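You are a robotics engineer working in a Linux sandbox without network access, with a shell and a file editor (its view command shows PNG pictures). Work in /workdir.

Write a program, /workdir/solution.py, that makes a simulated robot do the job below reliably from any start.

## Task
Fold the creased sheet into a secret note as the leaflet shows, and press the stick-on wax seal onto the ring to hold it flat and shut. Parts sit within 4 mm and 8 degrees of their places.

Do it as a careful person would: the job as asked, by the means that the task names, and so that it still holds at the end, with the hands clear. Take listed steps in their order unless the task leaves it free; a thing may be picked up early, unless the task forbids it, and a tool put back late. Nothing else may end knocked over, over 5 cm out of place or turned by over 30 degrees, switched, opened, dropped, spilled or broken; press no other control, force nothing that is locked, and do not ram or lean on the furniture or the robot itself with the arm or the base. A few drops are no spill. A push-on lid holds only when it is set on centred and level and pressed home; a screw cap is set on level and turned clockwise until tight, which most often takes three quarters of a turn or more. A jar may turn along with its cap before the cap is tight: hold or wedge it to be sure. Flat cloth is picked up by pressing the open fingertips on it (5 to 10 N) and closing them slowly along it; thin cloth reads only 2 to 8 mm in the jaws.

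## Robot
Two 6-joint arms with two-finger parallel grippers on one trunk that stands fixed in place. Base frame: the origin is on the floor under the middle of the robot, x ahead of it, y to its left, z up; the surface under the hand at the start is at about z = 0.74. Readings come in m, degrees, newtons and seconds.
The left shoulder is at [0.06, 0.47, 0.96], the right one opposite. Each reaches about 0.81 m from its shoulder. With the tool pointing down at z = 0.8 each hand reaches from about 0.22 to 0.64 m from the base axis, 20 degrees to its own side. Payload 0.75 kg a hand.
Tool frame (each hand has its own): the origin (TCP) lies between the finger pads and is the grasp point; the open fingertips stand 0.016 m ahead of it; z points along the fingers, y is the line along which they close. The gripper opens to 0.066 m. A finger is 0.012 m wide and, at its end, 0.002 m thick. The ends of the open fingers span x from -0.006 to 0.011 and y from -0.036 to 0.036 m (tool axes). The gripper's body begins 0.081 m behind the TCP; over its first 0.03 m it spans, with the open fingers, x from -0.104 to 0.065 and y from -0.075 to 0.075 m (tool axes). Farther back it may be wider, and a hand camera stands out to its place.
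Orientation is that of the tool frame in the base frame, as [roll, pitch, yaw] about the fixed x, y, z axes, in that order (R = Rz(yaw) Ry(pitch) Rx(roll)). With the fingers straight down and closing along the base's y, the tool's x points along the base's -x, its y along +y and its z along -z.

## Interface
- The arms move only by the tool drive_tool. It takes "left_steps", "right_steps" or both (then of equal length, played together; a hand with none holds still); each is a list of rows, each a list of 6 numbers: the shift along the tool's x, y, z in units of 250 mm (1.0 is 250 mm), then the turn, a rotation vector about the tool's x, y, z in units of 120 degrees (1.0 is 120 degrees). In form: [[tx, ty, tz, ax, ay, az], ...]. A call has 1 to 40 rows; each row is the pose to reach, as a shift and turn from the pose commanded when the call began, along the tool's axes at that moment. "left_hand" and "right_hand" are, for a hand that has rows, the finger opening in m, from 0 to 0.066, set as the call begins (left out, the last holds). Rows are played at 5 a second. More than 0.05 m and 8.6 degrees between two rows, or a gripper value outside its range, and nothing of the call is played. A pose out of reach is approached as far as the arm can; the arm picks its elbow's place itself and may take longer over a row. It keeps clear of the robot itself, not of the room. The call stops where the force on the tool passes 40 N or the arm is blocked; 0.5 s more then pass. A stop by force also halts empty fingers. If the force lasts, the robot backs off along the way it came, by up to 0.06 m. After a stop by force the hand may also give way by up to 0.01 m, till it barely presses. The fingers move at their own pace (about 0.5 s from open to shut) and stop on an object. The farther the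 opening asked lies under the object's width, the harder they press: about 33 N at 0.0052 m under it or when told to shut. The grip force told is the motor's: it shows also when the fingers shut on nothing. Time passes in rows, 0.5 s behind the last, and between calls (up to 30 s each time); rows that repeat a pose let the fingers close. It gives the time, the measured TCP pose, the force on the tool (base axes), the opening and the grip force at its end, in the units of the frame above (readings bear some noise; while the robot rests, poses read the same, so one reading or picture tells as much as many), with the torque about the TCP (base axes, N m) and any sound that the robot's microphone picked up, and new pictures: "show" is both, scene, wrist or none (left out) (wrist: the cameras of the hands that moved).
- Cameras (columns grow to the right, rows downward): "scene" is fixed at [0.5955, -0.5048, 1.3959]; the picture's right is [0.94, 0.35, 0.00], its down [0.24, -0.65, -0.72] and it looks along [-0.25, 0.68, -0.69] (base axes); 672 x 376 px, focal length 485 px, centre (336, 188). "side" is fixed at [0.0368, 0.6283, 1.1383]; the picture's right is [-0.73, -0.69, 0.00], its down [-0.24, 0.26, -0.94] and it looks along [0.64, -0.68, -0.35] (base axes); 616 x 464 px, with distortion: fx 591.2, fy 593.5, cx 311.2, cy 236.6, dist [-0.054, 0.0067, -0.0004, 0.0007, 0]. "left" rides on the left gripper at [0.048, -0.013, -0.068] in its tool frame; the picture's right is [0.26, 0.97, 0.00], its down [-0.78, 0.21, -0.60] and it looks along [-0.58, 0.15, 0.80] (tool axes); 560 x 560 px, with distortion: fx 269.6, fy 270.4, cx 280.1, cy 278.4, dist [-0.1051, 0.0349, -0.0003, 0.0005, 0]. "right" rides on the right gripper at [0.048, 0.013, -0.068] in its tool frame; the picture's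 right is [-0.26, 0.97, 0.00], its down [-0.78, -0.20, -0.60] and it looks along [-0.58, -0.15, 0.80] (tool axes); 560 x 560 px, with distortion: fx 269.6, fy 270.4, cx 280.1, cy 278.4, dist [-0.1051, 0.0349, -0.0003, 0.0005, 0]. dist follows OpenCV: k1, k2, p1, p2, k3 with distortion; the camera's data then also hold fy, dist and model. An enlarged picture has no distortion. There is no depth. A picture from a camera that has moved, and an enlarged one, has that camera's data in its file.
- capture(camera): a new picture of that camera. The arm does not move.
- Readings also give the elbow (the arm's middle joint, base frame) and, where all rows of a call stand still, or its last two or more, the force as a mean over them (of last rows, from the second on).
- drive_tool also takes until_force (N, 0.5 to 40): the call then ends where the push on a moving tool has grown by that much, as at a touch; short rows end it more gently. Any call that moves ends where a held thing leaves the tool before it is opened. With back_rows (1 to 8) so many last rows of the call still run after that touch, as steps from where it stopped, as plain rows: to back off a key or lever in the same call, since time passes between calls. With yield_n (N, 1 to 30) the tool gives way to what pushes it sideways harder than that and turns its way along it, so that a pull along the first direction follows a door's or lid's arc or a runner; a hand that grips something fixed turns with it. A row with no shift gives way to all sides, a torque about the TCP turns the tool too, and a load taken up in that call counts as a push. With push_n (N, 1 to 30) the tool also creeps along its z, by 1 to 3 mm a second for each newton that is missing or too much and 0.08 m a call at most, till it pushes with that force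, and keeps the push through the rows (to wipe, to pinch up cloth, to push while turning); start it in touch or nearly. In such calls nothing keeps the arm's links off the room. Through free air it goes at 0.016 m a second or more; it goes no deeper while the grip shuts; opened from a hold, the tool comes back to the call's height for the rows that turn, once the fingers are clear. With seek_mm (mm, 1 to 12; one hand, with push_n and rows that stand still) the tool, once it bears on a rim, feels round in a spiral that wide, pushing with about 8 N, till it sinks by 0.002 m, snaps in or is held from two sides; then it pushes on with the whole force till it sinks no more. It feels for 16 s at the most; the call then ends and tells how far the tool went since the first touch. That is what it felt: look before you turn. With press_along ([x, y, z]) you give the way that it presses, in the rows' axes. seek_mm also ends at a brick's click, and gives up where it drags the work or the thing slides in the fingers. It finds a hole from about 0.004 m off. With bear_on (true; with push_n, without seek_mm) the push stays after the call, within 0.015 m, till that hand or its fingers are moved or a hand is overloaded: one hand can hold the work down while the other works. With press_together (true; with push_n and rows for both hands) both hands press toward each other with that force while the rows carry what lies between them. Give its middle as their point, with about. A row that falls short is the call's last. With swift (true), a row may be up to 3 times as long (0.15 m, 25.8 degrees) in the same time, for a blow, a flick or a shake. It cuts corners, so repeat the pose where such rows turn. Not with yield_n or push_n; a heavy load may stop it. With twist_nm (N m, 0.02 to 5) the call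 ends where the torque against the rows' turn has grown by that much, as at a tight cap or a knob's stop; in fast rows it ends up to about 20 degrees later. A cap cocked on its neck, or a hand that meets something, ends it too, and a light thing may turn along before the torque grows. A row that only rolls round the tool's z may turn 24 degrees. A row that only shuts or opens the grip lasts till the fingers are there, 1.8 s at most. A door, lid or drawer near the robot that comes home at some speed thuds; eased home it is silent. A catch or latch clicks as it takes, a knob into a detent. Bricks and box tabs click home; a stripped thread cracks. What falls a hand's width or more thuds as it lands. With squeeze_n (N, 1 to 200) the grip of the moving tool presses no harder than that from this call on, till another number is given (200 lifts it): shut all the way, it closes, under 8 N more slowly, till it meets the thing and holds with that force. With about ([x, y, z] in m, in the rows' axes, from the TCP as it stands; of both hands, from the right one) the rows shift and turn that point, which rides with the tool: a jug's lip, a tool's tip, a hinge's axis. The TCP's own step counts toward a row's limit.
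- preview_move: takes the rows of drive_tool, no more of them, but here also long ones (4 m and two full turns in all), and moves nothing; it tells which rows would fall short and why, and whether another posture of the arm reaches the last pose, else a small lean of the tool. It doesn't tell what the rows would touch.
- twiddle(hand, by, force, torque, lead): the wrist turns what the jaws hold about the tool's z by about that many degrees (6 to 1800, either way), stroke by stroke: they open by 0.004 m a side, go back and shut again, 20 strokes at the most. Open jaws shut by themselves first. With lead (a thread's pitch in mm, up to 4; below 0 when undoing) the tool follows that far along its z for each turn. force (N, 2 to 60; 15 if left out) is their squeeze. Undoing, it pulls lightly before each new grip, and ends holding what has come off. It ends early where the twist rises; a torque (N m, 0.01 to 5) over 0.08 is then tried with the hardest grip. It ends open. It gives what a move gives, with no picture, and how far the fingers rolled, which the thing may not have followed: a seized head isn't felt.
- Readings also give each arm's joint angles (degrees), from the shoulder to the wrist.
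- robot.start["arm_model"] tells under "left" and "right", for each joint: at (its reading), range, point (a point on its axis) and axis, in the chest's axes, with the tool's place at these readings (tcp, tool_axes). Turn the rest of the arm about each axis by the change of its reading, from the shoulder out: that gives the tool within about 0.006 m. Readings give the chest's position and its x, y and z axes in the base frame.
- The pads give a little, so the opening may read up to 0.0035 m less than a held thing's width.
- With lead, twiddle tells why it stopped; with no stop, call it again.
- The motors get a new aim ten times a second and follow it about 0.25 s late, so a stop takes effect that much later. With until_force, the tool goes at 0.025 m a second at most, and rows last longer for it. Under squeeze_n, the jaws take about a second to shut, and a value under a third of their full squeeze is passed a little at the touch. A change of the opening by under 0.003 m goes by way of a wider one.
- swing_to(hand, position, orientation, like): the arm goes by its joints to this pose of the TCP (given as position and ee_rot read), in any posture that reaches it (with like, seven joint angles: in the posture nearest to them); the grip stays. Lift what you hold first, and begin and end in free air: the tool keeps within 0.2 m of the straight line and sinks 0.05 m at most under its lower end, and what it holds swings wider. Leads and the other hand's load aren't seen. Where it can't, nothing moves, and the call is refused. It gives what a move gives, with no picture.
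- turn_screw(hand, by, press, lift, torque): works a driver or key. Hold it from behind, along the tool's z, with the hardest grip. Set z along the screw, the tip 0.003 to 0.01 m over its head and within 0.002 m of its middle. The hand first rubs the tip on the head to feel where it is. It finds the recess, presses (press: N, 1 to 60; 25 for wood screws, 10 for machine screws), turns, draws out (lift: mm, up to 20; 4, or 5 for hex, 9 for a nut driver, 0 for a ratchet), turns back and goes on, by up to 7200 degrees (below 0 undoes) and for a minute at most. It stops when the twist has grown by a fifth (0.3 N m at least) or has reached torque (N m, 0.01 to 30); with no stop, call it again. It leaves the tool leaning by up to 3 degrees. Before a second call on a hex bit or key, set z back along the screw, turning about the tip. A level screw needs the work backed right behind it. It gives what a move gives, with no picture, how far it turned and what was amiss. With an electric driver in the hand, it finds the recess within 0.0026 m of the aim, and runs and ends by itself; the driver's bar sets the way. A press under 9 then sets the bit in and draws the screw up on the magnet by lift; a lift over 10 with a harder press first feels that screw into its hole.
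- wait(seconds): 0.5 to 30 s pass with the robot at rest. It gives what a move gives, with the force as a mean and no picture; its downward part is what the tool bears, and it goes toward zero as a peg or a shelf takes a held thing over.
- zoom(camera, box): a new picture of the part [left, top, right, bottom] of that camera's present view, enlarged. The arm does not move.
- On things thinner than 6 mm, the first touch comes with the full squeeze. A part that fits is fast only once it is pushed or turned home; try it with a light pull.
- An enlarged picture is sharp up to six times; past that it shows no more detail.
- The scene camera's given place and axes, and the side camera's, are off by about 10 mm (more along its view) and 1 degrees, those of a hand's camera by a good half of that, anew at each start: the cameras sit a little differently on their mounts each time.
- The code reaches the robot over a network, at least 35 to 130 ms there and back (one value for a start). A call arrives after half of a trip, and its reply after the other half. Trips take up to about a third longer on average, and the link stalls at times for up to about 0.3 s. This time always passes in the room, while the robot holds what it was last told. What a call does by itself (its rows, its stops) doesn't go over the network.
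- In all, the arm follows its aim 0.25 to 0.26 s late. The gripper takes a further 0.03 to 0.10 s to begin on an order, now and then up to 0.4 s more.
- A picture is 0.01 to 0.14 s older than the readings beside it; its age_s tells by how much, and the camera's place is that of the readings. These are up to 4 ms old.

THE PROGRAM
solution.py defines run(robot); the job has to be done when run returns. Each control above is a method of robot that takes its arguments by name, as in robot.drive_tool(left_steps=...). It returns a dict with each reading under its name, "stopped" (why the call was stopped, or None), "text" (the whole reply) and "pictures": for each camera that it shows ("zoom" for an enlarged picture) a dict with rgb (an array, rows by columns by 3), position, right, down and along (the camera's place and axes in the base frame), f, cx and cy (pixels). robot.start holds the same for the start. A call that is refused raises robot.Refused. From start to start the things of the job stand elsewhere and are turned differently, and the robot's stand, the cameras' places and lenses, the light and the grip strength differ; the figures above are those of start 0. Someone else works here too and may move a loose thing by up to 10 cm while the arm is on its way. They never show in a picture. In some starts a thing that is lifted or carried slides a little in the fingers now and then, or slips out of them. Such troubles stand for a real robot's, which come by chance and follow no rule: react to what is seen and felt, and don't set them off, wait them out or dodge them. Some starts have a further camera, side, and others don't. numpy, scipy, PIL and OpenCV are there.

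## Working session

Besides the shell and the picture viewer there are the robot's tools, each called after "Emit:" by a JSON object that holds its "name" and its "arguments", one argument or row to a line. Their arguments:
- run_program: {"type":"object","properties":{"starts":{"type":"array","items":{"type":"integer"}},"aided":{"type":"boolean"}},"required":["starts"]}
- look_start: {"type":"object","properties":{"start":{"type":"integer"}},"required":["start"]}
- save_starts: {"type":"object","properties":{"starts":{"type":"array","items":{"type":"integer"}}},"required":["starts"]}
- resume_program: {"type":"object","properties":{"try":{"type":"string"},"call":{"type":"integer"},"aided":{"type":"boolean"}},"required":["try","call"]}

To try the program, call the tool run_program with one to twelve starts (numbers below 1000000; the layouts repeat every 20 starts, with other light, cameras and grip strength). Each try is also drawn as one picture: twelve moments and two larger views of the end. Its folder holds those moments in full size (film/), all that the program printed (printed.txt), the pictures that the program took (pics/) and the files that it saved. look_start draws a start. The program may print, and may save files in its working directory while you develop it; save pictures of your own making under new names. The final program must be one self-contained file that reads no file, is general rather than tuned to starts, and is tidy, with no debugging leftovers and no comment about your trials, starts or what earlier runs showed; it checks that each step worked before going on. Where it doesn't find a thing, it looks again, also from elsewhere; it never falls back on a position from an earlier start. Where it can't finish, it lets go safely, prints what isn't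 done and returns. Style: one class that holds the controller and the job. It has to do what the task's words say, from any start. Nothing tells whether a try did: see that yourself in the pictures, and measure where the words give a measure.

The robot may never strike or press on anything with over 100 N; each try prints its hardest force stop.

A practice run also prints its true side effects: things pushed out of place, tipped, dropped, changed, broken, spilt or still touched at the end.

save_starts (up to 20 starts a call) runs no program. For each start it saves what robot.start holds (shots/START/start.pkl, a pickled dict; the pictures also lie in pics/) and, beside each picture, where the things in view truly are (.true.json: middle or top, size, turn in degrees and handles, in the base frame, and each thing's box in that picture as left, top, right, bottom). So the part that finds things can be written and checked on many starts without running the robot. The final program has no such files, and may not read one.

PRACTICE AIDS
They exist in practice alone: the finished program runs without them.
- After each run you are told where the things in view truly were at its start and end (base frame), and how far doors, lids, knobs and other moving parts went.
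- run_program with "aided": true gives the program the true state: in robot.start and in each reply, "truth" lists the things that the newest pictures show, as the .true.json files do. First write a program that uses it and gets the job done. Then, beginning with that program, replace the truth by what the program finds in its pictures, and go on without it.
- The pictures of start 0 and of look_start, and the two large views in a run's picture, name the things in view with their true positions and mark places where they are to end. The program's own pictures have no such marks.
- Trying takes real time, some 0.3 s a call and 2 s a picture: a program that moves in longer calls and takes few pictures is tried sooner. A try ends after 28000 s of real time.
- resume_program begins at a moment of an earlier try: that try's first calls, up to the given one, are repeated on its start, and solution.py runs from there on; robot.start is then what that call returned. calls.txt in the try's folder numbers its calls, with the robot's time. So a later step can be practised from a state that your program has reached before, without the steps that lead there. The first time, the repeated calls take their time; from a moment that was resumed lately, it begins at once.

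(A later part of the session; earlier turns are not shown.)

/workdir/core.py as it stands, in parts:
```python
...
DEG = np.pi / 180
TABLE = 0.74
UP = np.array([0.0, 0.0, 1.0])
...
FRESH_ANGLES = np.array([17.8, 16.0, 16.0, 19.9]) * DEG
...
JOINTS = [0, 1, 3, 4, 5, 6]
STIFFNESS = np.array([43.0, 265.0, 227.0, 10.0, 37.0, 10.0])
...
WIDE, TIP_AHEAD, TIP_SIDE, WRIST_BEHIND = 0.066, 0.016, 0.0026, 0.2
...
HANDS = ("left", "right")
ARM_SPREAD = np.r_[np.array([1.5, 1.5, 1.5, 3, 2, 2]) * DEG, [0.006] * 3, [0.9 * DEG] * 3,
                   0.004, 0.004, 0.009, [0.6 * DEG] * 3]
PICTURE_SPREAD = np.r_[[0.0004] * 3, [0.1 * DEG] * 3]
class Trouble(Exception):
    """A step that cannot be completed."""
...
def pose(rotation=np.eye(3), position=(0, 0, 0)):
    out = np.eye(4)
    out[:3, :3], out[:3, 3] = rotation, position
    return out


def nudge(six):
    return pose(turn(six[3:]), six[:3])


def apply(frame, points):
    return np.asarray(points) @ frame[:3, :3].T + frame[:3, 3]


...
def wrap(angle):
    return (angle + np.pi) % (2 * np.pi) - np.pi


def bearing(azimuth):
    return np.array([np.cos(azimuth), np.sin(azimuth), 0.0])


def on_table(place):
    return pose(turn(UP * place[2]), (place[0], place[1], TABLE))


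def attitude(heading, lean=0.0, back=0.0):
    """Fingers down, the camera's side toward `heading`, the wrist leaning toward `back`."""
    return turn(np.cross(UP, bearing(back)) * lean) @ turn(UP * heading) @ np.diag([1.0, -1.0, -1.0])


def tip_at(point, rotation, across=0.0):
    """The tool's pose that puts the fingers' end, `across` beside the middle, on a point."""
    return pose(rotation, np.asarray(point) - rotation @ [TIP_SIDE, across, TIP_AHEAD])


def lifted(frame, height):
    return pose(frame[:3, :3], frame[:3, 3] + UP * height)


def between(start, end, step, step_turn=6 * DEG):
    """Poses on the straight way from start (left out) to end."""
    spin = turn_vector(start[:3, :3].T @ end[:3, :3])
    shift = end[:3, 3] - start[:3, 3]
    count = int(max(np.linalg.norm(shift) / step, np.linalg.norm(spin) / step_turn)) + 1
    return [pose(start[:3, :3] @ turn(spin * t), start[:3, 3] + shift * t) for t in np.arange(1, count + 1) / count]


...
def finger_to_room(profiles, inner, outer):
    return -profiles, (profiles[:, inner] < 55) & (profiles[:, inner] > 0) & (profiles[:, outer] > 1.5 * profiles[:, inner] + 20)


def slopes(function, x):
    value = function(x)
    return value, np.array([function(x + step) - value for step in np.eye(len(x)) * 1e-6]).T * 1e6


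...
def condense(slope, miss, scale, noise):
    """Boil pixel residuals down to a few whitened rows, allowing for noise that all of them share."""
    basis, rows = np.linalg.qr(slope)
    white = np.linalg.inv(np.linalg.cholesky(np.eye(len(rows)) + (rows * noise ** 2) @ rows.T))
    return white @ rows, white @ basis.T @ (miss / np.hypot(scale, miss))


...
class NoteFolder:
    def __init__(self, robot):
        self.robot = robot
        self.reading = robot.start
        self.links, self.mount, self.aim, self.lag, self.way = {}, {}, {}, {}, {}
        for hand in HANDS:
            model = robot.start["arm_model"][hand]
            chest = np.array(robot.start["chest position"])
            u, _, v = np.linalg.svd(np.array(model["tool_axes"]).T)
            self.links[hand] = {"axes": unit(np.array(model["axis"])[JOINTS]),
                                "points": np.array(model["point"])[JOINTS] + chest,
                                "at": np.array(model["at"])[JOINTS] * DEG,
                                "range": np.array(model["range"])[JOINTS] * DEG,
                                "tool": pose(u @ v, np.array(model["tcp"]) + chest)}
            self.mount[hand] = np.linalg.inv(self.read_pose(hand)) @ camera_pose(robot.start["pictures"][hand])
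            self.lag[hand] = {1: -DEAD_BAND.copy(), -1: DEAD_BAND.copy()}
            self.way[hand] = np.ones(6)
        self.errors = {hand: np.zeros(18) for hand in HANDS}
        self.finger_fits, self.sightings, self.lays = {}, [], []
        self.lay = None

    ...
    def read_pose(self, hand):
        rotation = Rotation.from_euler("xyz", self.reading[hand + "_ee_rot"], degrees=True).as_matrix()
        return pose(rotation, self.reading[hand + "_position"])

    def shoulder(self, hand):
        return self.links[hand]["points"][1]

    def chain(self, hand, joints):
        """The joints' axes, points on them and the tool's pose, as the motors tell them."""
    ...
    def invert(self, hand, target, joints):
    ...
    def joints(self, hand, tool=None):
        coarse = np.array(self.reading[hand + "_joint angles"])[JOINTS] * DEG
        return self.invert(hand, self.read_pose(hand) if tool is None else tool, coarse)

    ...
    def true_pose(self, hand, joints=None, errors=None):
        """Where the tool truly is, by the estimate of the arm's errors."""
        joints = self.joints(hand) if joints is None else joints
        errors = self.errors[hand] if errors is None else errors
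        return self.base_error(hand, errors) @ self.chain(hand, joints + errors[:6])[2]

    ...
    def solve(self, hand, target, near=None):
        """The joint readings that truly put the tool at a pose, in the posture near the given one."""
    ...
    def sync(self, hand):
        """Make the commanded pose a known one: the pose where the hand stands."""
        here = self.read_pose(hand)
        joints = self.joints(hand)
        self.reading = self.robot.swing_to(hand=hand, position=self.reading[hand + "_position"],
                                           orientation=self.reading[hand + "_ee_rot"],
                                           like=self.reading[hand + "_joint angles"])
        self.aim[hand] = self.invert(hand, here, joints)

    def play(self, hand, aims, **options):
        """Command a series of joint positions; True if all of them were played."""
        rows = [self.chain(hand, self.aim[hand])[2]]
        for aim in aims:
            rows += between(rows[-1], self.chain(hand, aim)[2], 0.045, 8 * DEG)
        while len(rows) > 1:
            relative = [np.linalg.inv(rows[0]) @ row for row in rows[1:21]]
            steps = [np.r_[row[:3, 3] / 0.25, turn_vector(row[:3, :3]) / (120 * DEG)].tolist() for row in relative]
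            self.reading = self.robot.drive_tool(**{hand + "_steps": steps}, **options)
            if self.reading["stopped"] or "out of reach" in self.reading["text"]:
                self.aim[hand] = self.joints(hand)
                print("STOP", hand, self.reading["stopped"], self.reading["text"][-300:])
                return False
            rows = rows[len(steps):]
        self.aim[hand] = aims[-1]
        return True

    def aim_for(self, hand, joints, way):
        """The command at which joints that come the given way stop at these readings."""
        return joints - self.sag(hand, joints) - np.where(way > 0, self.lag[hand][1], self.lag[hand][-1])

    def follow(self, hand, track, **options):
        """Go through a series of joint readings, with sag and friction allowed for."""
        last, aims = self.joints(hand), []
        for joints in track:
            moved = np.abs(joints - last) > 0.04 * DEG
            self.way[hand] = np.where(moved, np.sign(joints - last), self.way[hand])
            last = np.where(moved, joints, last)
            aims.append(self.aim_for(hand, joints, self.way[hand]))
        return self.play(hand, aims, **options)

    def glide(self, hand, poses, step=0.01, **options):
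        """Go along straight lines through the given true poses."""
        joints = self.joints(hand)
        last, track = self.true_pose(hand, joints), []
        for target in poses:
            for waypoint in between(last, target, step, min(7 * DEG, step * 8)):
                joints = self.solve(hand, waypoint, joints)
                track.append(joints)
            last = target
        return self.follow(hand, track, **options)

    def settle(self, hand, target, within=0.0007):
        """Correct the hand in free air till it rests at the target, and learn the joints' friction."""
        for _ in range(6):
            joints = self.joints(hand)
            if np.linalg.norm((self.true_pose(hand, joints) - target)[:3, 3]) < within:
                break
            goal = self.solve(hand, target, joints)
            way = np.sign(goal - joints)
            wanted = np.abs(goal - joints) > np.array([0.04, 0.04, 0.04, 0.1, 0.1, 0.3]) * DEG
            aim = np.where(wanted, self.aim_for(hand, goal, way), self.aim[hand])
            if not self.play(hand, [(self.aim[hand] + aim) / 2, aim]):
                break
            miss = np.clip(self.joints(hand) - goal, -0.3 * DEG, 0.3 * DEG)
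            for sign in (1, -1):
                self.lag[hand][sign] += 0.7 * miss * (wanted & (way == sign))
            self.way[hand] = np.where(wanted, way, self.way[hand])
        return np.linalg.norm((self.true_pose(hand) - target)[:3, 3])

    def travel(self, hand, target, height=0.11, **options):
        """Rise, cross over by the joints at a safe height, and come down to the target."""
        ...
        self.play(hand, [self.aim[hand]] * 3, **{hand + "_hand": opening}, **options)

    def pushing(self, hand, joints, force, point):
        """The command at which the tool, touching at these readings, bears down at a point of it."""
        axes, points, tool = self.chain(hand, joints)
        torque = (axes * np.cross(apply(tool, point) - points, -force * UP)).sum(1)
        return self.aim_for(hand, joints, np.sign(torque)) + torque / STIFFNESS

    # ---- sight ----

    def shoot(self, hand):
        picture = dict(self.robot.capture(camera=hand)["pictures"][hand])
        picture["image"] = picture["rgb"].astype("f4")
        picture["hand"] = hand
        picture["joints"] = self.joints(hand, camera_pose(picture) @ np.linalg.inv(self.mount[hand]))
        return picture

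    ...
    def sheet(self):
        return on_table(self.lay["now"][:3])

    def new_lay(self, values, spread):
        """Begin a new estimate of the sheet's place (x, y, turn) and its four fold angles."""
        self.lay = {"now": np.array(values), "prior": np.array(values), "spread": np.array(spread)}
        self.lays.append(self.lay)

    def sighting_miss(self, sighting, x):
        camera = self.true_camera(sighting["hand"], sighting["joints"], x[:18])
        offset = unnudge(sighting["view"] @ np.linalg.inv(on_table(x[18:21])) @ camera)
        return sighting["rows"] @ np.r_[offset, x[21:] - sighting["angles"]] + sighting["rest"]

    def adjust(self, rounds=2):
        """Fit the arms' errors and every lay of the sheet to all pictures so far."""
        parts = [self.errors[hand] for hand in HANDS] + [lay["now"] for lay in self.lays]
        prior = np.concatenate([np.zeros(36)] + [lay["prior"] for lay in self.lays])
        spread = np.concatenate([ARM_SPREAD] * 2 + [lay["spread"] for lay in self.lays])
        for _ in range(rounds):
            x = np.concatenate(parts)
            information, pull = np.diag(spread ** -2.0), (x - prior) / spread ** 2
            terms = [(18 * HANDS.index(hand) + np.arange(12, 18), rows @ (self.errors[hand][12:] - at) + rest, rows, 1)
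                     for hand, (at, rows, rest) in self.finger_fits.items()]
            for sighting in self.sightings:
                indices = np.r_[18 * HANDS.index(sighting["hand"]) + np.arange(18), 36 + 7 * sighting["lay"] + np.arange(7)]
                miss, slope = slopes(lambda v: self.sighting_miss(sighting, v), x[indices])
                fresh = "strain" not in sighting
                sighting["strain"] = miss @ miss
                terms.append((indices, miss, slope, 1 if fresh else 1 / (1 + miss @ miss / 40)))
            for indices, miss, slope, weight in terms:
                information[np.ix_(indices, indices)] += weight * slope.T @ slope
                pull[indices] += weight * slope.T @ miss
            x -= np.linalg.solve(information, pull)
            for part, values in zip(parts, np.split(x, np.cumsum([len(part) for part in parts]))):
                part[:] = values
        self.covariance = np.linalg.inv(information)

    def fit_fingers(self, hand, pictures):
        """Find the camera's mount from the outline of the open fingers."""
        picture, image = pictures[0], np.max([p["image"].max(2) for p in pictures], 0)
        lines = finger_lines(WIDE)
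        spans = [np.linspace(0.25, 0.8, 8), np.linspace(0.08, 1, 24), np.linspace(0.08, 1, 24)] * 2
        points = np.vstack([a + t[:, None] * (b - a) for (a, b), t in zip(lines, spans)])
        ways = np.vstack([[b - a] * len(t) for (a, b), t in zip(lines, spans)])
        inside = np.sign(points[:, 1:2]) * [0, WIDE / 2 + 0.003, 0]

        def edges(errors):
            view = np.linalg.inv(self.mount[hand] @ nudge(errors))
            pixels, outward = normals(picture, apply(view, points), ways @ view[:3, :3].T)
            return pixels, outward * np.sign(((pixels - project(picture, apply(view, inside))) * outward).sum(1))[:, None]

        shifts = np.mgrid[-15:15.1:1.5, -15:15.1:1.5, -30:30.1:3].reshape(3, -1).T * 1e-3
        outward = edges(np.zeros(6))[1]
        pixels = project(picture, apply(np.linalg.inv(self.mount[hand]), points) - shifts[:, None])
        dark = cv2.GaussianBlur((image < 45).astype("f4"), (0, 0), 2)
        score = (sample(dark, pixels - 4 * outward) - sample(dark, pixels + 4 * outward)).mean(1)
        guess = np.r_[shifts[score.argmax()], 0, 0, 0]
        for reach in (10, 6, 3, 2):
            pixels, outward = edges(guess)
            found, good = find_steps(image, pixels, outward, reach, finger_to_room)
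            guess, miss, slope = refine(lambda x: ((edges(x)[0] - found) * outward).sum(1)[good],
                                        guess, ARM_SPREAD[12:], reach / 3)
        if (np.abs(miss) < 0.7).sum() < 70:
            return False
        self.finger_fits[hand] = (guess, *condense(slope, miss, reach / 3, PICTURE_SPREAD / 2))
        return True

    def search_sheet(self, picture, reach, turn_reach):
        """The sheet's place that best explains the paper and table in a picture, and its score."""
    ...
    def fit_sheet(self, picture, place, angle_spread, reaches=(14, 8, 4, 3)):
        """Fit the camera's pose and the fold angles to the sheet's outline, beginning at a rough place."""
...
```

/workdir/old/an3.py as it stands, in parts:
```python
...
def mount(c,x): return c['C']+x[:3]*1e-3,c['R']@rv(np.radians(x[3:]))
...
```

View /workdir/pics/m.png

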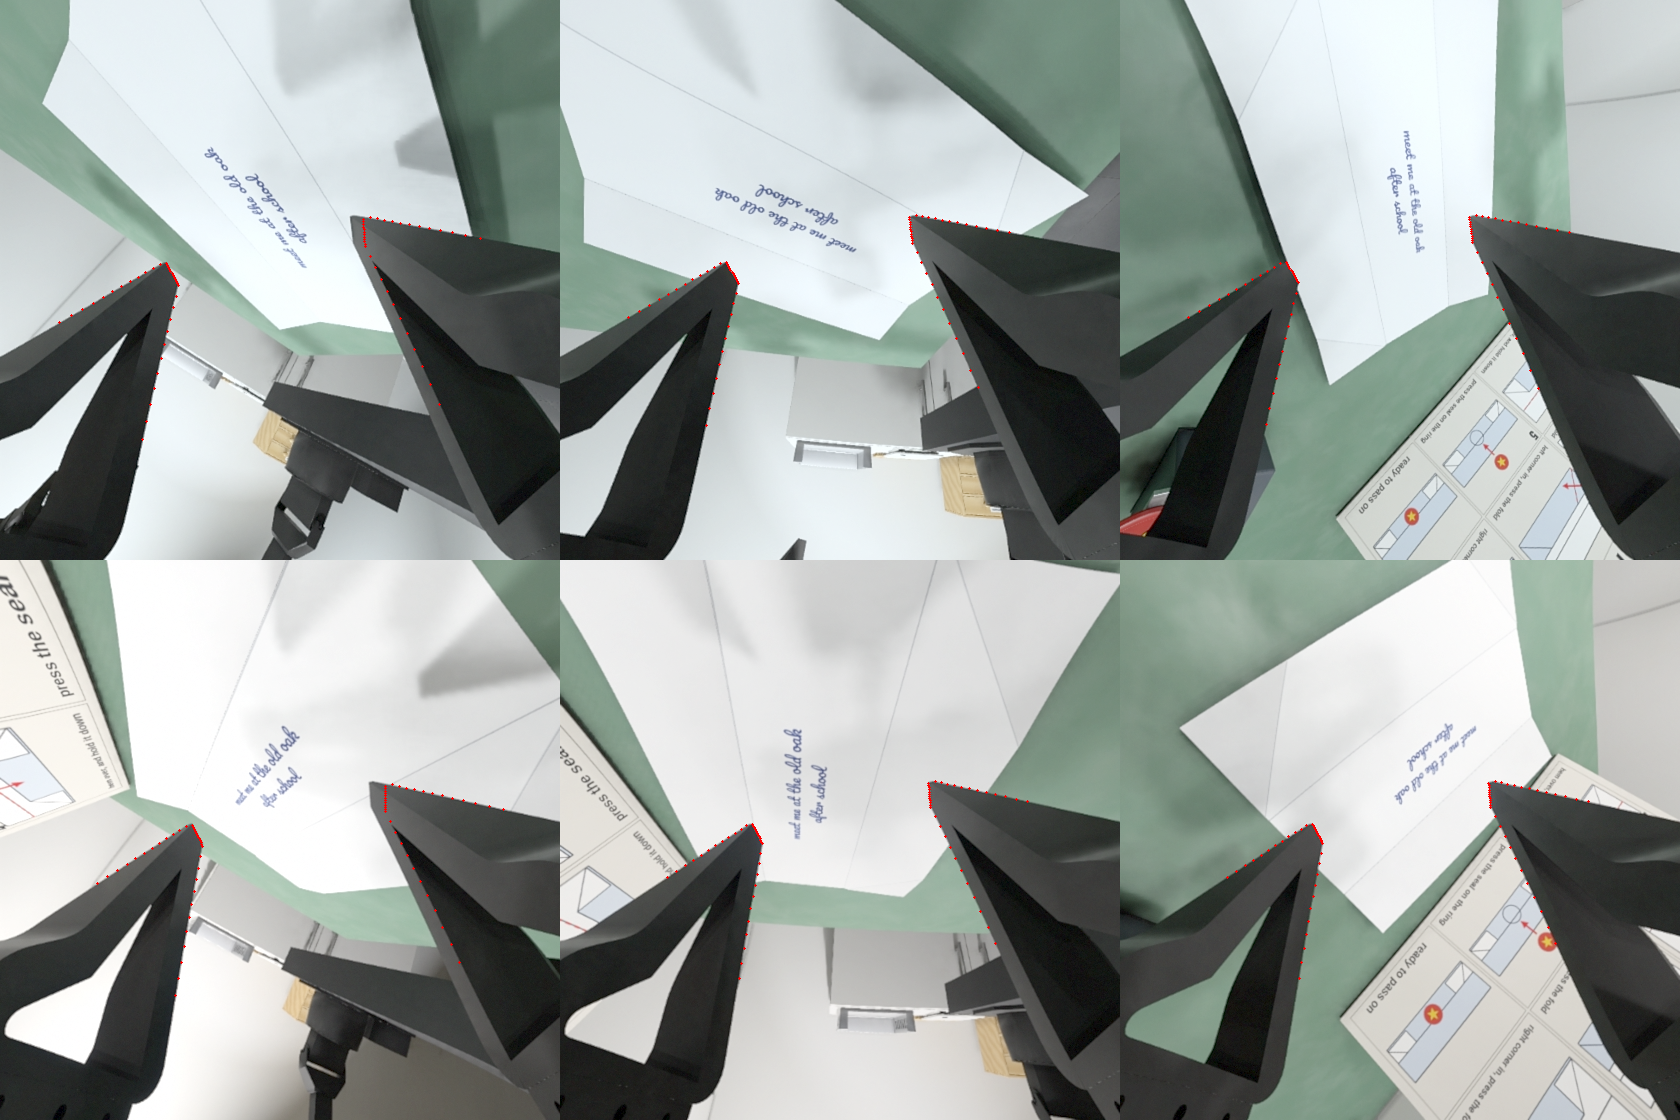

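```bash
cd /workdir; python3 - <<'E'
s=open('core.py').read()
s=s.replace('''    def fit_fingers(self, hand, pictures):''','''    def fit_fingers(self, picture):''')
s=s.replace('''picture, image = pictures[0], np.max([p["image"].max(2) for p in pictures], 0)''','''hand, image = picture["hand"], picture["image"].max(2)''')
s=s.replace("(image < 45)","(image < 72)").replace("(profiles[:, inner] < 55)","(profiles[:, inner] < 80)")
s=s.replace('''        if (np.abs(miss) < 0.7).sum() < 70:
            return False
        self.finger_fits[hand] = (guess, *condense(slope, miss, reach / 3, PICTURE_SPREAD / 2))
        return True
''','''        if (np.abs(miss) < 0.7).sum() >= 70:
            self.finger_fits[hand].append((guess, *condense(slope, miss, reach / 3, PICTURE_SPREAD / 2)))
''')
s=s.replace("self.finger_fits, self.sightings, self.lays = {}, [], []","self.finger_fits, self.sightings, self.lays = {hand: [] for hand in HANDS}, [], []")
s=s.replace('''            terms = [(18 * HANDS.index(hand) + np.arange(12, 18), rows @ (self.errors[hand][12:] - at) + rest, rows, 1)
                     for hand, (at, rows, rest) in self.finger_fits.items()]
''','''            terms = []
            for hand, fits in self.finger_fits.items():
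                if fits:
                    at, rows, rest = min(fits, key=lambda fit: sum(np.linalg.norm(fit[0] - other[0]) for other in fits))
                    terms.append((18 * HANDS.index(hand) + np.arange(12, 18), rows @ (self.errors[hand][12:] - at) + rest, rows, 1))
''')
open('core.py','w').write(s)
E
cat > t1.py <<'E'
import pickle,sys,time
from core import *
np.set_printoptions(precision=2,suppress=True,linewidth=170)
class R:
    def capture(s,camera): return s.cur
for run in sys.argv[1:]:
  for mode in range(3):
    D=pickle.load(open(f'runs/{run}/data.pkl','rb')); r=R(); r.start=pickle.load(open('shots/%s/start.pkl'%run.split('start')[1],'rb')); f=NoteFolder(r)
    f.new_lay(np.r_[.42,.12,0,FRESH_ANGLES],np.r_[.2,.2,3,[1*DEG]*4]); dt=[]
    for i,d in enumerate(D[1:]):
        h=d['hand']; r.cur=f.reading=d; p=f.shoot(h); t=time.time()
        if mode==1: p['joints']=f.joints(h)
        if mode==2: p['joints']=np.array(d[h+'_joint angles'])[JOINTS]*DEG
        if '12' in run and 14<i<20: continue
        if '12' in run and i==20: f.new_lay(f.lay['now'],np.r_[.02,.02,.1,[DEG]*4])
        if i%20<4: f.fit_fingers(p)
        if i==0:
            pl,sc=f.search_sheet(p,0.2,np.pi/2); fits=[f.fit_sheet(p,pl+UP*np.pi*k,DEG) for k in (0,1)]
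            k=int(np.argmax([o['count'] for o in fits])); f.lay['now'][:3]=f.lay['prior'][:3]=pl+UP*np.pi*k; o=fits[k]
        else:
            pl,sc=f.search_sheet(p,0.048,12*DEG); o=f.fit_sheet(p,pl,DEG)
        if o is None: print('none',sc); continue
        tip=lambda:apply(np.linalg.inv(f.sheet())@f.true_pose(h,p['joints']),[0,0,.016])
        a=tip()
        if o['share']>0.85: f.sightings.append(o); f.adjust(3); dt.append(np.linalg.norm(tip()-a)*1e3)
    print(mode,np.array([s['strain'] for s in f.sightings]).round(1),'\n',np.array(dt).round(1))
    for h in HANDS: print(f.errors[h]/ARM_SPREAD,np.array([a[0] for a in f.finger_fits[h]]).std(0)*1e3,len(f.finger_fits[h]))
E
python3 t1.py 013_start9 013_start12
```

```text
0 [1732.7  468.1    2.1    1.5    1.3    0.8    0.6    0.6    0.4    1.7    1.1    0.8    1.5    1.9    1.8    0.4    0.5    1.2    1.7    0.8    4.9    2.3    2.2    7.7
    2.9    0.7    2.9    3.7    4.1    1.3    1.2    0.8    3.3    6.5    6.6   26.3    2.8    8.5    1. ] 
 [21.  10.6 25.2  5.4  0.1  1.   0.5  0.2  0.2  0.1  0.1  0.   0.   0.2  0.   0.   0.   0.1  0.1 17.6  3.8  0.6  0.2  0.5  0.2  0.4  0.1  0.1  0.1  0.   0.1  0.   0.1
  0.7  0.3  0.   0.   0.   0. ]
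[-0.26 -0.04  0.28  0.76 -0.15  0.12  0.23 -0.23  0.16  0.09 -0.18  0.16  1.49 -1.22  2.39  0.61  0.97 -0.59] [0.03 0.02 0.02 0.39 0.39 0.14] 4
[ 0.69 -0.15 -0.18 -1.64  0.07 -2.77 -0.23  0.23 -0.39 -0.17  0.44  0.41  1.85 -0.53  0.12  1.5  -0.2   0.21] [0.05 0.06 0.04 0.88 0.53 0.14] 4
1 [1757.9  483.6    1.4    1.6    1.     0.6    0.9    0.8    0.9    1.1    2.     1.1    2.     1.7    1.9    1.5    0.7    0.8    2.3    1.4    2.9    2.6    2.3    4.7
    2.8    2.1    3.4    5.2    3.2    1.4    1.3    0.9    3.8    6.     5.8   23.4    2.1    9.3    1.4] 
 [21.2 10.6 25.4  5.3  0.1  1.1  0.3  0.1  0.2  0.1  0.1  0.   0.1  0.1  0.   0.   0.   0.   0.  17.8  3.7  0.2  0.2  0.4  0.1  0.1  0.2  0.2  0.   0.1  0.   0.   0.1
  0.5  0.2  0.1  0.   0.   0. ]
[-0.24  0.01  0.26  0.76 -0.16  0.14  0.23 -0.19  0.09  0.07 -0.33  0.14  1.51 -1.21  2.4   0.68  0.95 -0.59] [0.03 0.02 0.02 0.39 0.39 0.14] 4
[ 0.71 -0.2  -0.13 -1.64  0.06 -2.76 -0.23  0.19 -0.51 -0.19  0.35  0.42  1.82 -0.48  0.12  1.58 -0.22  0.19] [0.05 0.06 0.04 0.88 0.53 0.14] 4
2 [1784.1  424.4    2.6    1.8    1.2    1.4    1.2    3.7    4.8    4.2    1.5    0.8    1.7    2.3    3.7    1.1    1.1    0.8    5.4    2.3    4.4    4.1    3.6   12.1
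    3.6    1.7    3.     3.4    4.9    2.9    2.5    5.     2.2   12.2    9.9   29.     4.     6.2    1.9] 
 [21.5 10.2 25.7  4.8  0.4  1.3  0.2  0.2  0.3  0.2  0.1  0.   0.   0.1  0.1  0.1  0.1  0.   0.2 17.8  3.5  0.7  0.4  0.6  0.2  0.3  0.1  0.1  0.   0.2  0.2  0.1  0.1
  0.8  0.4  0.1  0.1  0.1  0. ]
[-0.24  0.06  0.22  0.77 -0.14  0.12  0.23 -0.19  0.11  0.08 -0.33  0.15  1.5  -1.22  2.4   0.69  0.94 -0.59] [0.03 0.02 0.02 0.39 0.39 0.14] 4
[ 0.7  -0.17 -0.12 -1.64  0.04 -2.75 -0.23  0.19 -0.53 -0.17  0.3   0.42  1.8  -0.49  0.12  1.58 -0.22  0.19] [0.05 0.06 0.04 0.88 0.53 0.14] 4
0 [  1.4   3.    2.4   1.5   3.4   1.9   3.1   0.7   5.9   2.    3.6   1.3 708.4   3.2   4.4   2.8   3.3   1.8   2.3   4.6   3.7   1.8   1.3   5.7   3.3   2.4  12.7   5.2
   3.8   3.7   5.1  21. ] 
 [19.5  3.1  0.3  0.4  0.4  0.   0.5  0.1  0.2  0.1  0.1  0.1 14.4 38.9  8.9  0.8  0.3  0.9  0.2  0.4  0.3  0.1  0.1  0.2  0.   0.2  0.2  0.2  0.1  0.1  0.1  0.2]
[-0.    0.    0.25  0.22 -0.34  0.89 -0.    0.   -0.44 -0.19 -0.45  0.   -0.87 -1.09 -0.64  1.03  0.2  -0.05] [0.06 0.06 0.05 0.67 0.67 0.22] 4
[ 0.41 -0.5   0.42 -1.73  0.36 -1.12 -0.08  0.05 -0.31 -0.76 -0.01  0.25 -0.05 -0.93 -0.48  0.42 -0.11 -0.4 ] [0.03 0.03 0.02 0.27 0.34 0.2 ] 4
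1 [ 0.6  3.4  2.4  1.9  2.9  2.   2.2  1.5  4.2  2.1  4.   1.2  5.3  3.7  3.2  3.6  1.3  3.7  3.4  3.2  1.6  1.6  6.   3.1  2.5 14.2  4.3  3.7  3.2  5.8 16.1] 
 [19.8  2.5  0.5  0.2  0.3  0.1  0.3  0.1  0.1  0.1  0.   0.   7.6  1.2  0.5  0.1  0.5  0.2  0.1  0.2  0.1  0.2  0.3  0.   0.2  0.3  0.2  0.1  0.1  0.1  0.1]
[-0.    0.1   0.18  0.21 -0.34  0.88 -0.    0.   -0.24 -0.15 -0.45  0.   -0.85 -1.04 -0.64  1.11 -0.02 -0.06] [0.06 0.06 0.05 0.67 0.67 0.22] 4
[ 0.4  -0.5   0.45 -1.73  0.36 -1.18 -0.08  0.04 -0.5  -0.59 -0.06  0.24  0.06 -0.9  -0.46  0.32 -0.43 -0.4 ] [0.03 0.03 0.02 0.27 0.34 0.2 ] 4
2 [ 1.4  3.   3.2  2.4  3.8  2.1  2.2  1.4  4.1  4.2  4.7  2.9  4.3  5.4  3.2  4.5  2.4  6.3  6.1  4.1  3.9  2.9  6.   3.2  3.2  7.9  6.3  4.   3.6  4.2 16.8] 
 [17.   3.1  0.7  0.2  0.2  0.2  0.3  0.1  0.1  0.3  0.1  0.1  6.9  1.5  0.7  0.3  0.1  0.4  0.1  0.2  0.2  0.3  0.7  0.   0.2  0.2  0.2  0.1  0.1  0.1  0.2]
[-0.   -0.2   0.32  0.2  -0.37  0.96 -0.    0.   -0.37  0.1  -0.32  0.   -0.84 -1.04 -0.65  1.19 -0.11 -0.06] [0.06 0.06 0.05 0.67 0.67 0.22] 4
[ 0.42 -0.48  0.44 -1.75  0.37 -1.18 -0.08  0.05 -0.48 -0.55 -0.03  0.25  0.09 -0.92 -0.45  0.3  -0.41 -0.39] [0.03 0.03 0.02 0.27 0.34 0.2 ] 4
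```

```bash
cd /workdir; cat >> t1.py <<'E'
    if mode==0:
      for k,s in enumerate(f.sightings):
        h=s['hand']; lay=f.lays[s['lay']]['now']; Tm=on_table(lay[:3])@np.linalg.inv(s['view'])@np.linalg.inv(f.mount[h]@nudge(f.errors[h][12:]))
        q=f.solve(h,Tm,s['joints']); ax,pt,T=f.chain(h,s['joints'])
        if k<8 or s['strain']>8: print(k,h[0],'%.1f'%s['strain'],s['count'],(s['joints']/DEG).round(),(q-s['joints'])/DEG,(f.sag(h,s['joints'])/SAG_PER_NM),(Tm-f.true_pose(h,s['joints']))[:3,3]*1e3)
    break
E
python3 t1.py 013_start9 013_start12
```

```text
0 [1732.7  468.1    2.1    1.5    1.3    0.8    0.6    0.6    0.4    1.7    1.1    0.8    1.5    1.9    1.8    0.4    0.5    1.2    1.7    0.8    4.9    2.3    2.2    7.7
    2.9    0.7    2.9    3.7    4.1    1.3    1.2    0.8    3.3    6.5    6.6   26.3    2.8    8.5    1. ] 
 [21.  10.6 25.2  5.4  0.1  1.   0.5  0.2  0.2  0.1  0.1  0.   0.   0.2  0.   0.   0.   0.1  0.1 17.6  3.8  0.6  0.2  0.5  0.2  0.4  0.1  0.1  0.1  0.   0.1  0.   0.1
  0.7  0.3  0.   0.   0.   0. ]
[-0.26 -0.04  0.28  0.76 -0.15  0.12  0.23 -0.23  0.16  0.09 -0.18  0.16  1.49 -1.22  2.39  0.61  0.97 -0.59] [0.03 0.02 0.02 0.39 0.39 0.14] 4
[ 0.69 -0.15 -0.18 -1.64  0.07 -2.77 -0.23  0.23 -0.39 -0.17  0.44  0.41  1.85 -0.53  0.12  1.5  -0.2   0.21] [0.05 0.06 0.04 0.88 0.53 0.14] 4
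0 l 1732.7 101 [ 39.  23. 114.  51.  13.  34.] [ 2.21 -4.6   3.1  -7.5   0.53 10.7 ] [ 0.    6.28  2.86 -0.01  0.24  0.06] [-22.95  -1.99  17.88]
1 l 468.1 131 [ 46.   6. 143. 171.  14. -96.] [-0.14 -1.79 10.28 -1.43 12.8  -0.45] [ 0.    4.12  2.39  0.04 -0.47  0.07] [-31.87  23.55  -6.64]
2 l 2.1 174 [  47.    6.  143.  175.   14. -100.] [-0.04  0.1  -0.03 -0.27  0.05  0.18] [ 0.    4.12  2.38  0.05 -0.48  0.07] [ 0.12 -0.08 -0.38]
3 l 1.5 180 [ 35.   8. 133.  80.  23. -53.] [ 0.08 -0.01 -0.05 -0.25 -0.04  0.34] [ 0.    4.73  2.72 -0.13 -0.09  0.06] [-0.18 -0.31  0.08]
4 l 1.3 193 [ 35.   8. 117.  28.  40. -16.] [ 0.01  0.02 -0.02  0.04  0.04  0.01] [ 0.    5.3   3.31 -0.16  0.21  0.03] [-0.12 -0.17 -0.01]
5 l 0.8 202 [ 31.  33.  67.  15.  82. -82.] [-0.09  0.09 -0.08  0.09  0.09 -0.11] [ 0.    7.81  3.61 -0.27 -0.02  0.01] [ 0.33  0.35 -0.23]
6 l 0.6 196 [  28.    4.  132.   65.   28. -106.] [-0.06  0.02 -0.08 -0.11  0.12  0.08] [ 0.    4.49  2.92 -0.24 -0.07 -0.01] [0.25 0.05 0.18]
7 l 0.6 225 [  30.   33.   72.   15.   78. -103.] [-0.05  0.02  0.    0.07 -0.01 -0.06] [ 0.    7.69  3.5  -0.26 -0.06  0.  ] [ 0.15  0.11 -0.08]
35 r 26.3 220 [  59.   29.  108. -157.    6.  175.] [ 0.03 -0.03  0.1   0.89  0.12 -0.37] [ 0.    6.93  3.03  0.04 -0.53  0.02] [-0.07 -0.35 -0.04]
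37 r 8.5 221 [  59.   29.  108. -150.    5.  166.] [ 0.   -0.03  0.12 -0.81  0.11  0.55] [ 0.    6.94  3.03  0.04 -0.5   0.02] [-0.25 -0.23 -0.04]
0 [  1.4   3.    2.4   1.5   3.4   1.9   3.1   0.7   5.9   2.    3.6   1.3 708.4   3.2   4.4   2.8   3.3   1.8   2.3   4.6   3.7   1.8   1.3   5.7   3.3   2.4  12.7   5.2
   3.8   3.7   5.1  21. ] 
 [19.5  3.1  0.3  0.4  0.4  0.   0.5  0.1  0.2  0.1  0.1  0.1 14.4 38.9  8.9  0.8  0.3  0.9  0.2  0.4  0.3  0.1  0.1  0.2  0.   0.2  0.2  0.2  0.1  0.1  0.1  0.2]
[-0.    0.    0.25  0.22 -0.34  0.89 -0.    0.   -0.44 -0.19 -0.45  0.   -0.87 -1.09 -0.64  1.03  0.2  -0.05] [0.06 0.06 0.05 0.67 0.67 0.22] 4
[ 0.41 -0.5   0.42 -1.73  0.36 -1.12 -0.08  0.05 -0.31 -0.76 -0.01  0.25 -0.05 -0.93 -0.48  0.42 -0.11 -0.4 ] [0.03 0.03 0.02 0.27 0.34 0.2 ] 4
0 l 1.4 112 [42. 34. 95. 26. 19. 63.] [ 0.06 -0.03 -0.07 -0.32  0.11  0.39] [0.   7.5  3.27 0.01 0.35 0.06] [-0.21 -0.34  0.4 ]
1 l 3.0 170 [ 46.  21. 118.  85.   3.  -5.] [-0.04 -0.01 -0.02 -0.76  0.08  0.58] [0.   6.05 2.87 0.05 0.1  0.07] [ 0.11 -0.01  0.16]
2 l 2.4 121 [ 61.  29. 107. 112. -26. -24.] [-0.03 -0.06  0.14 -0.13  0.15  0.14] [0.   6.73 2.85 0.26 0.13 0.06] [-0.29  0.25 -0.1 ]
3 l 1.5 119 [  51.   29.  103.  168.  -18. -123.] [-0.2  -0.11  0.42  0.65  0.57 -0.73] [ 0.    7.01  3.14  0.09 -0.37  0.03] [ 0.01  1.13 -0.47]
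4 l 3.4 201 [  50.   31.   82.  175.  -51. -147.] [-0.05 -0.03  0.06  0.06  0.05 -0.02] [ 0.    7.7   3.64  0.09 -0.26  0.01] [ 0.14  0.29 -0.05]
5 l 1.9 192 [  49.   32.   81.  175.  -52. -151.] [-0.01  0.02 -0.01  0.03 -0.02  0.04] [ 0.    7.77  3.66  0.08 -0.26  0.01] [-0.02  0.07 -0.14]
6 l 3.1 158 [ 71.  56.  53. 136. -75. -87.] [ 0.03  0.31 -0.4  -0.07 -0.22 -0.02] [ 0.    9.03  3.49  0.49  0.1  -0.01] [ 0.13 -0.35 -0.88]
7 l 0.7 181 [  50.   35.   83.  175.  -48. -169.] [-0.02 -0.05  0.08 -0.    0.07  0.04] [ 0.    7.84  3.52  0.05 -0.26 -0.  ] [0.03 0.18 0.13]
12 r 708.4 86 [  44.   31.  100.   55.   19. -172.] [-3.19  1.28 -8.02 -9.51 10.53 10.24] [ 0.    7.12  3.11 -0.2   0.05 -0.07] [23.25 -1.42 18.93]
26 r 12.7 179 [  55.   24.  116. -147.    7.  174.] [-0.04  0.2   0.03 -1.24  0.38  1.51] [ 0.    6.38  2.88  0.06 -0.48  0.03] [ 0.56  0.05 -0.96]
31 r 21.0 167 [ 55.  26. 113. -85.   5. 102.] [ 0.05  0.23  0.28 -6.32  0.06  6.16] [ 0.    6.56  2.95  0.06 -0.02  0.02] [-0.76 -0.48 -2.34]
```

```bash
cd /workdir; python3 - <<'E'
s=open('core.py').read()
a=s.index("    def follow("); b=s.index("    def settle(")
s=s[:a]+'''    def follow(self, hand, track, **options):
        """Go through a series of joint readings, with sag and friction allowed for."""
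        aims = []
        for joints in track:
            moved = np.abs(joints - self.goal[hand]) > 0.04 * DEG
            self.way[hand] = np.where(moved, np.sign(joints - self.goal[hand]), self.way[hand])
            self.goal[hand] = np.where(moved, joints, self.goal[hand])
            aims.append(self.aim_for(hand, joints, self.way[hand]))
        return self.play(hand, aims, **options)

    def bend(self, hand, joints, force, across=0.0):
        """How far the soft joints must be led on for the fingers' end to bear down with a force."""
        axes, points, tool = self.chain(hand, joints)
        return (axes * np.cross(apply(tool, (TIP_SIDE, across, TIP_AHEAD)) - points, -force * UP)).sum(1) / STIFFNESS

    def glide(self, hand, poses, step=0.01, force=0.0, **options):
        """Go along straight lines through the given true poses, bearing down on the way if asked."""
        joints = self.joints(hand)
        last, track = self.true_pose(hand, joints), []
        for target in poses:
            for waypoint in between(last, target, step, min(7 * DEG, step * 8)):
                joints = self.solve(hand, waypoint, joints)
                track.append(joints + self.bend(hand, joints, force))
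            last = target
        return self.follow(hand, track, **options)

    def bear(self, hand, target, force, across=0.0, hold=0):
        """Come down on a place from just above it, and bear on it with a force."""
        joints = self.solve(hand, target, self.joints(hand))
        bend = self.bend(hand, joints, force, across)
        track = [*np.linspace(self.joints(hand), joints, 3)[1:], *np.linspace(joints, joints + bend, 3 + int(force / 5))[1:]]
        return self.follow(hand, track + track[-1:] * hold)

'''+s[b:]
a=s.index("    def pushing("); b=s.index("    # ---- sight")
s=s[:a]+s[b:]
s=s.replace("self.links, self.mount, self.aim, self.lag, self.way = {}, {}, {}, {}, {}","self.links, self.mount, self.aim, self.goal, self.lag, self.way = {}, {}, {}, {}, {}, {}")
s=s.replace('''        self.aim[hand] = self.invert(hand, here, joints)
''','''        self.aim[hand], self.goal[hand] = joints, self.joints(hand)
''').replace('''        here = self.read_pose(hand)
        joints = self.joints(hand)
        self.reading = self.robot.swing''','''        joints = self.joints(hand)
        self.reading = self.robot.swing''')
s=s.replace('''            self.way[hand] = np.where(wanted, way, self.way[hand])
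        return''','''            self.way[hand] = np.where(wanted, way, self.way[hand])
        self.goal[hand] = self.joints(hand)
        return''')
s=s.replace('''                self.aim[hand] = self.joints(hand)
''','''                self.aim[hand] = self.goal[hand] = self.joints(hand)
''')
s+='''
    def surprise(self, sighting):
        """How badly a sighting fits the present estimate, in squared standard deviations."""
        indices = np.r_[18 * HANDS.index(sighting["hand"]) + np.arange(18), 36 + 7 * sighting["lay"] + np.arange(7)]
        miss, slope = slopes(lambda x: self.sighting_miss(sighting, x), np.r_[self.errors[sighting["hand"]], self.lay["now"]])
        return miss @ np.linalg.solve(np.eye(len(miss)) + slope @ self.covariance[np.ix_(indices, indices)] @ slope.T, miss)

    def disturbed(self, shift=0.02, bend=2 * DEG, place=None):
        """The sheet may have been moved or bent."""
        values = self.lay["now"].copy()
        if place is not None:
            values[:3] = place
        self.new_lay(values, np.r_[shift, shift, shift * 8, bend * np.ones(4)])
        self.adjust(1)

    def look(self, hand, picture=None):
        """Take in a picture of the sheet; False if the sheet is not recognised in it."""
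        picture = picture or self.shoot(hand)
        angle_spread = np.sqrt(np.diag(self.covariance)[-4:]) + 1 * DEG
        for reach, turn_reach in ((0, 0), (0.048, 18 * DEG), (0.144, 48 * DEG)):
            place = self.search_sheet(picture, reach, turn_reach)[0] if reach else self.lay["now"][:3]
            sighting = self.fit_sheet(picture, place, angle_spread)
            if sighting and sighting["share"] > 0.85 and sighting["count"] > 50:
                break
        else:
            return False
        if self.surprise(sighting) > 60:
            self.disturbed(0.05, place=place)
            sighting["lay"] = len(self.lays) - 1
        self.sightings.append(sighting)
        self.adjust(3)
        return True

    def viewpoint(self, hand, centre, heading, lean, back, distance=0.15):
        """A pose within reach whose camera looks at a point; the azimuths count from the shoulder's."""
        home = self.shoulder(hand) - centre
        azimuth, side = np.arctan2(home[1], home[0]), 1 if hand == "left" else -1
        rotation = attitude(azimuth + side * heading * DEG, lean * DEG, azimuth + side * back * DEG)
        target = pose(rotation, centre - rotation @ [0.02, 0, distance])
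        target[2, 3] = max(target[2, 3], TABLE + 0.12)
        while np.linalg.norm(apply(target, (0, 0, -WRIST_BEHIND)) - self.shoulder(hand)) > 0.55:
            target[:3, 3] += 0.005 * bearing(azimuth)
        return target

    def park(self, hand):
        side = 1 if hand == "left" else -1
        self.travel(hand, pose(attitude(np.pi), (0.32, side * 0.31, TABLE + 0.22)))

    def find_sheet(self):
        self.new_lay(np.r_[0.42, 0.12, 0, FRESH_ANGLES], np.r_[0.2, 0.2, 3, [1 * DEG] * 4])
        for x, y, heading in ((0.42, 0.13, 150), (0.36, 0.05, 200), (0.38, 0.24, 100), (0.44, 0.1, 30)):
            self.travel("left", pose(attitude(heading * DEG), (x, y, TABLE + 0.24)))
            picture = self.shoot("left")
            self.fit_fingers(picture)
            self.adjust()
            place = self.search_sheet(picture, 0.2, np.pi / 2)[0]
            options = [(self.fit_sheet(picture, place + UP * spin, 1 * DEG), spin) for spin in (0, np.pi)]
            options = sorted(((sighting["share"], spin) for sighting, spin in options if sighting and sighting["count"] > 70))
            if options and options[-1][0] > 0.88 and (len(options) == 1 or options[0][0] < options[-1][0] - 0.08):
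                self.lay["now"][:3] = self.lay["prior"][:3] = place + UP * options[-1][1]
                self.adjust()
                if self.look("left", picture):
                    return
        raise Trouble("the sheet was not found")

    def calibrate(self, hand):
        """Look at the sheet from several postures, to learn where this arm truly goes."""
        for heading, lean, back in ((110, 25, 50), (50, 0, 0), (20, 35, -45), (-40, 20, -50), (-110, 30, -30), (-20, 15, 40)):
            self.travel(hand, self.viewpoint(hand, self.sheet()[:3, 3], heading, lean, back))
            picture = self.shoot(hand)
            if len(self.finger_fits[hand]) < 5:
                self.fit_fingers(picture)
            self.look(hand, picture)
'''
open('core.py','w').write(s)
E
cat > dev.py <<'E'


# ======== dev ========
import pickle,time
np.set_printoptions(precision=2,suppress=True,linewidth=170)
class Dev(NoteFolder):
    def truth(s):
        return {t['name']:t for t in (s.reading.get('truth') or [])}
    def st(s,tag=''):
        T=s.truth(); o='t%.0f '%s.reading['t']+tag+' | '
        for n in ('front flap','left corner','right corner','hem'):
            t=T.get('creased sheet '+n); o+=f"{t['now'] if t else None} "
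        t=T.get('creased sheet')
        if t: o+=f"sheet {t['centre']} {t['yaw']} tilt {t['tilt']}"
        if s.lay: o+=f" | est {s.lay['now'][:3]*[1e3,1e3,1/DEG]} {s.lay['now'][3:]/DEG}"
        print(o)
    def tip(s,h,across=0): return apply(np.linalg.inv(s.sheet())@s.true_pose(h),(TIP_SIDE,across,TIP_AHEAD))*1e3
    def look(s,hand,picture=None):
        n=len(s.lays); a=s.tip(hand); ok=NoteFolder.look(s,hand,picture); o=s.sightings[-1] if ok else None
        print('  look',hand,ok and 'n %d share %.2f miss %.2f strain %.1f'%(o['count'],o['share'],o['miss'],o['strain']),'dtip',s.tip(hand)-a,'NEWLAY' if len(s.lays)>n else '',(s.joints(hand)/DEG).round())
        return ok
    def save(s,name):
        pickle.dump({k:v for k,v in s.__dict__.items() if k not in('robot','reading')},open(name+'.pkl','wb'))
    def load(s,path): s.__dict__.update(pickle.load(open(path,'rb')))
E
cat > b.sh <<'E'
#!/bin/bash
cat core.py dev.py $1 > solution.py; python3 -m py_compile solution.py
E
chmod +x b.sh
cat > ex1.py <<'E'
def run(robot):
    f=Dev(robot)
    for h in HANDS: f.sync(h)
    f.park('right'); f.find_sheet(); f.st('found'); f.calibrate('left'); f.st('cal'); print(f.errors['left']/ARM_SPREAD)
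    h='left'; yaw=f.lay['now'][2]; goal=np.array([0.37,0.11,np.pi])
    spin=wrap(goal[2]-yaw); goal[2]=yaw+spin
    head=min([yaw+np.pi/2,yaw-np.pi/2],key=lambda a:abs(wrap(a+spin/2-128*DEG)))
    T=tip_at(f.sheet()[:3,3],attitude(head)); rel=np.linalg.inv(f.sheet())@T
    f.travel(h,lifted(T,0.006)); print('arrive',f.tip(h)); t=f.reading['t']
    print('settle',f.settle(h,lifted(T,0.006)),f.reading['t']-t,f.tip(h),f.lag[h])
    for F in (0,3,6,10,15,20):
        f.bear(h,T,F); q=f.joints(h); ax,pt,tool=f.chain(h,q); Jm=np.vstack([np.cross(ax,tool[:3,3]-pt).T,ax.T])
        print(F,f.tip(h,.034),f.tip(h,-.034),f.reading['left_contact_force'],'e',(q-f.aim[h])/DEG,'tau',Jm.T@np.r_[f.reading['left_contact_force'],f.reading['left_torque']])
    f.glide(h,[lifted(T,0.006)]); f.settle(h,lifted(T,0.006)); f.bear(h,T,6); f.st('down')
    start=f.lay['now'][:3].copy()
    for t in np.linspace(0,1,5)[1:]:
        f.glide(h,[on_table(start+(goal-start)*t)@rel],force=6); f.st('drag'); print(f.true_pose(h)[:3,3]*1e3,f.reading['left_contact_force'])
    f.disturbed(0.03,place=goal)
    f.glide(h,[lifted(on_table(goal)@rel,0.02)]); f.travel(h,f.viewpoint(h,f.sheet()[:3,3],50,0,0)); f.look(h); f.st('after')
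    f.park('left'); f.calibrate('right'); f.st('cal'); print(f.errors['right']/ARM_SPREAD); f.park('right'); f.save('s')
E
./b.sh ex1.py
```

```text
(no output)
```

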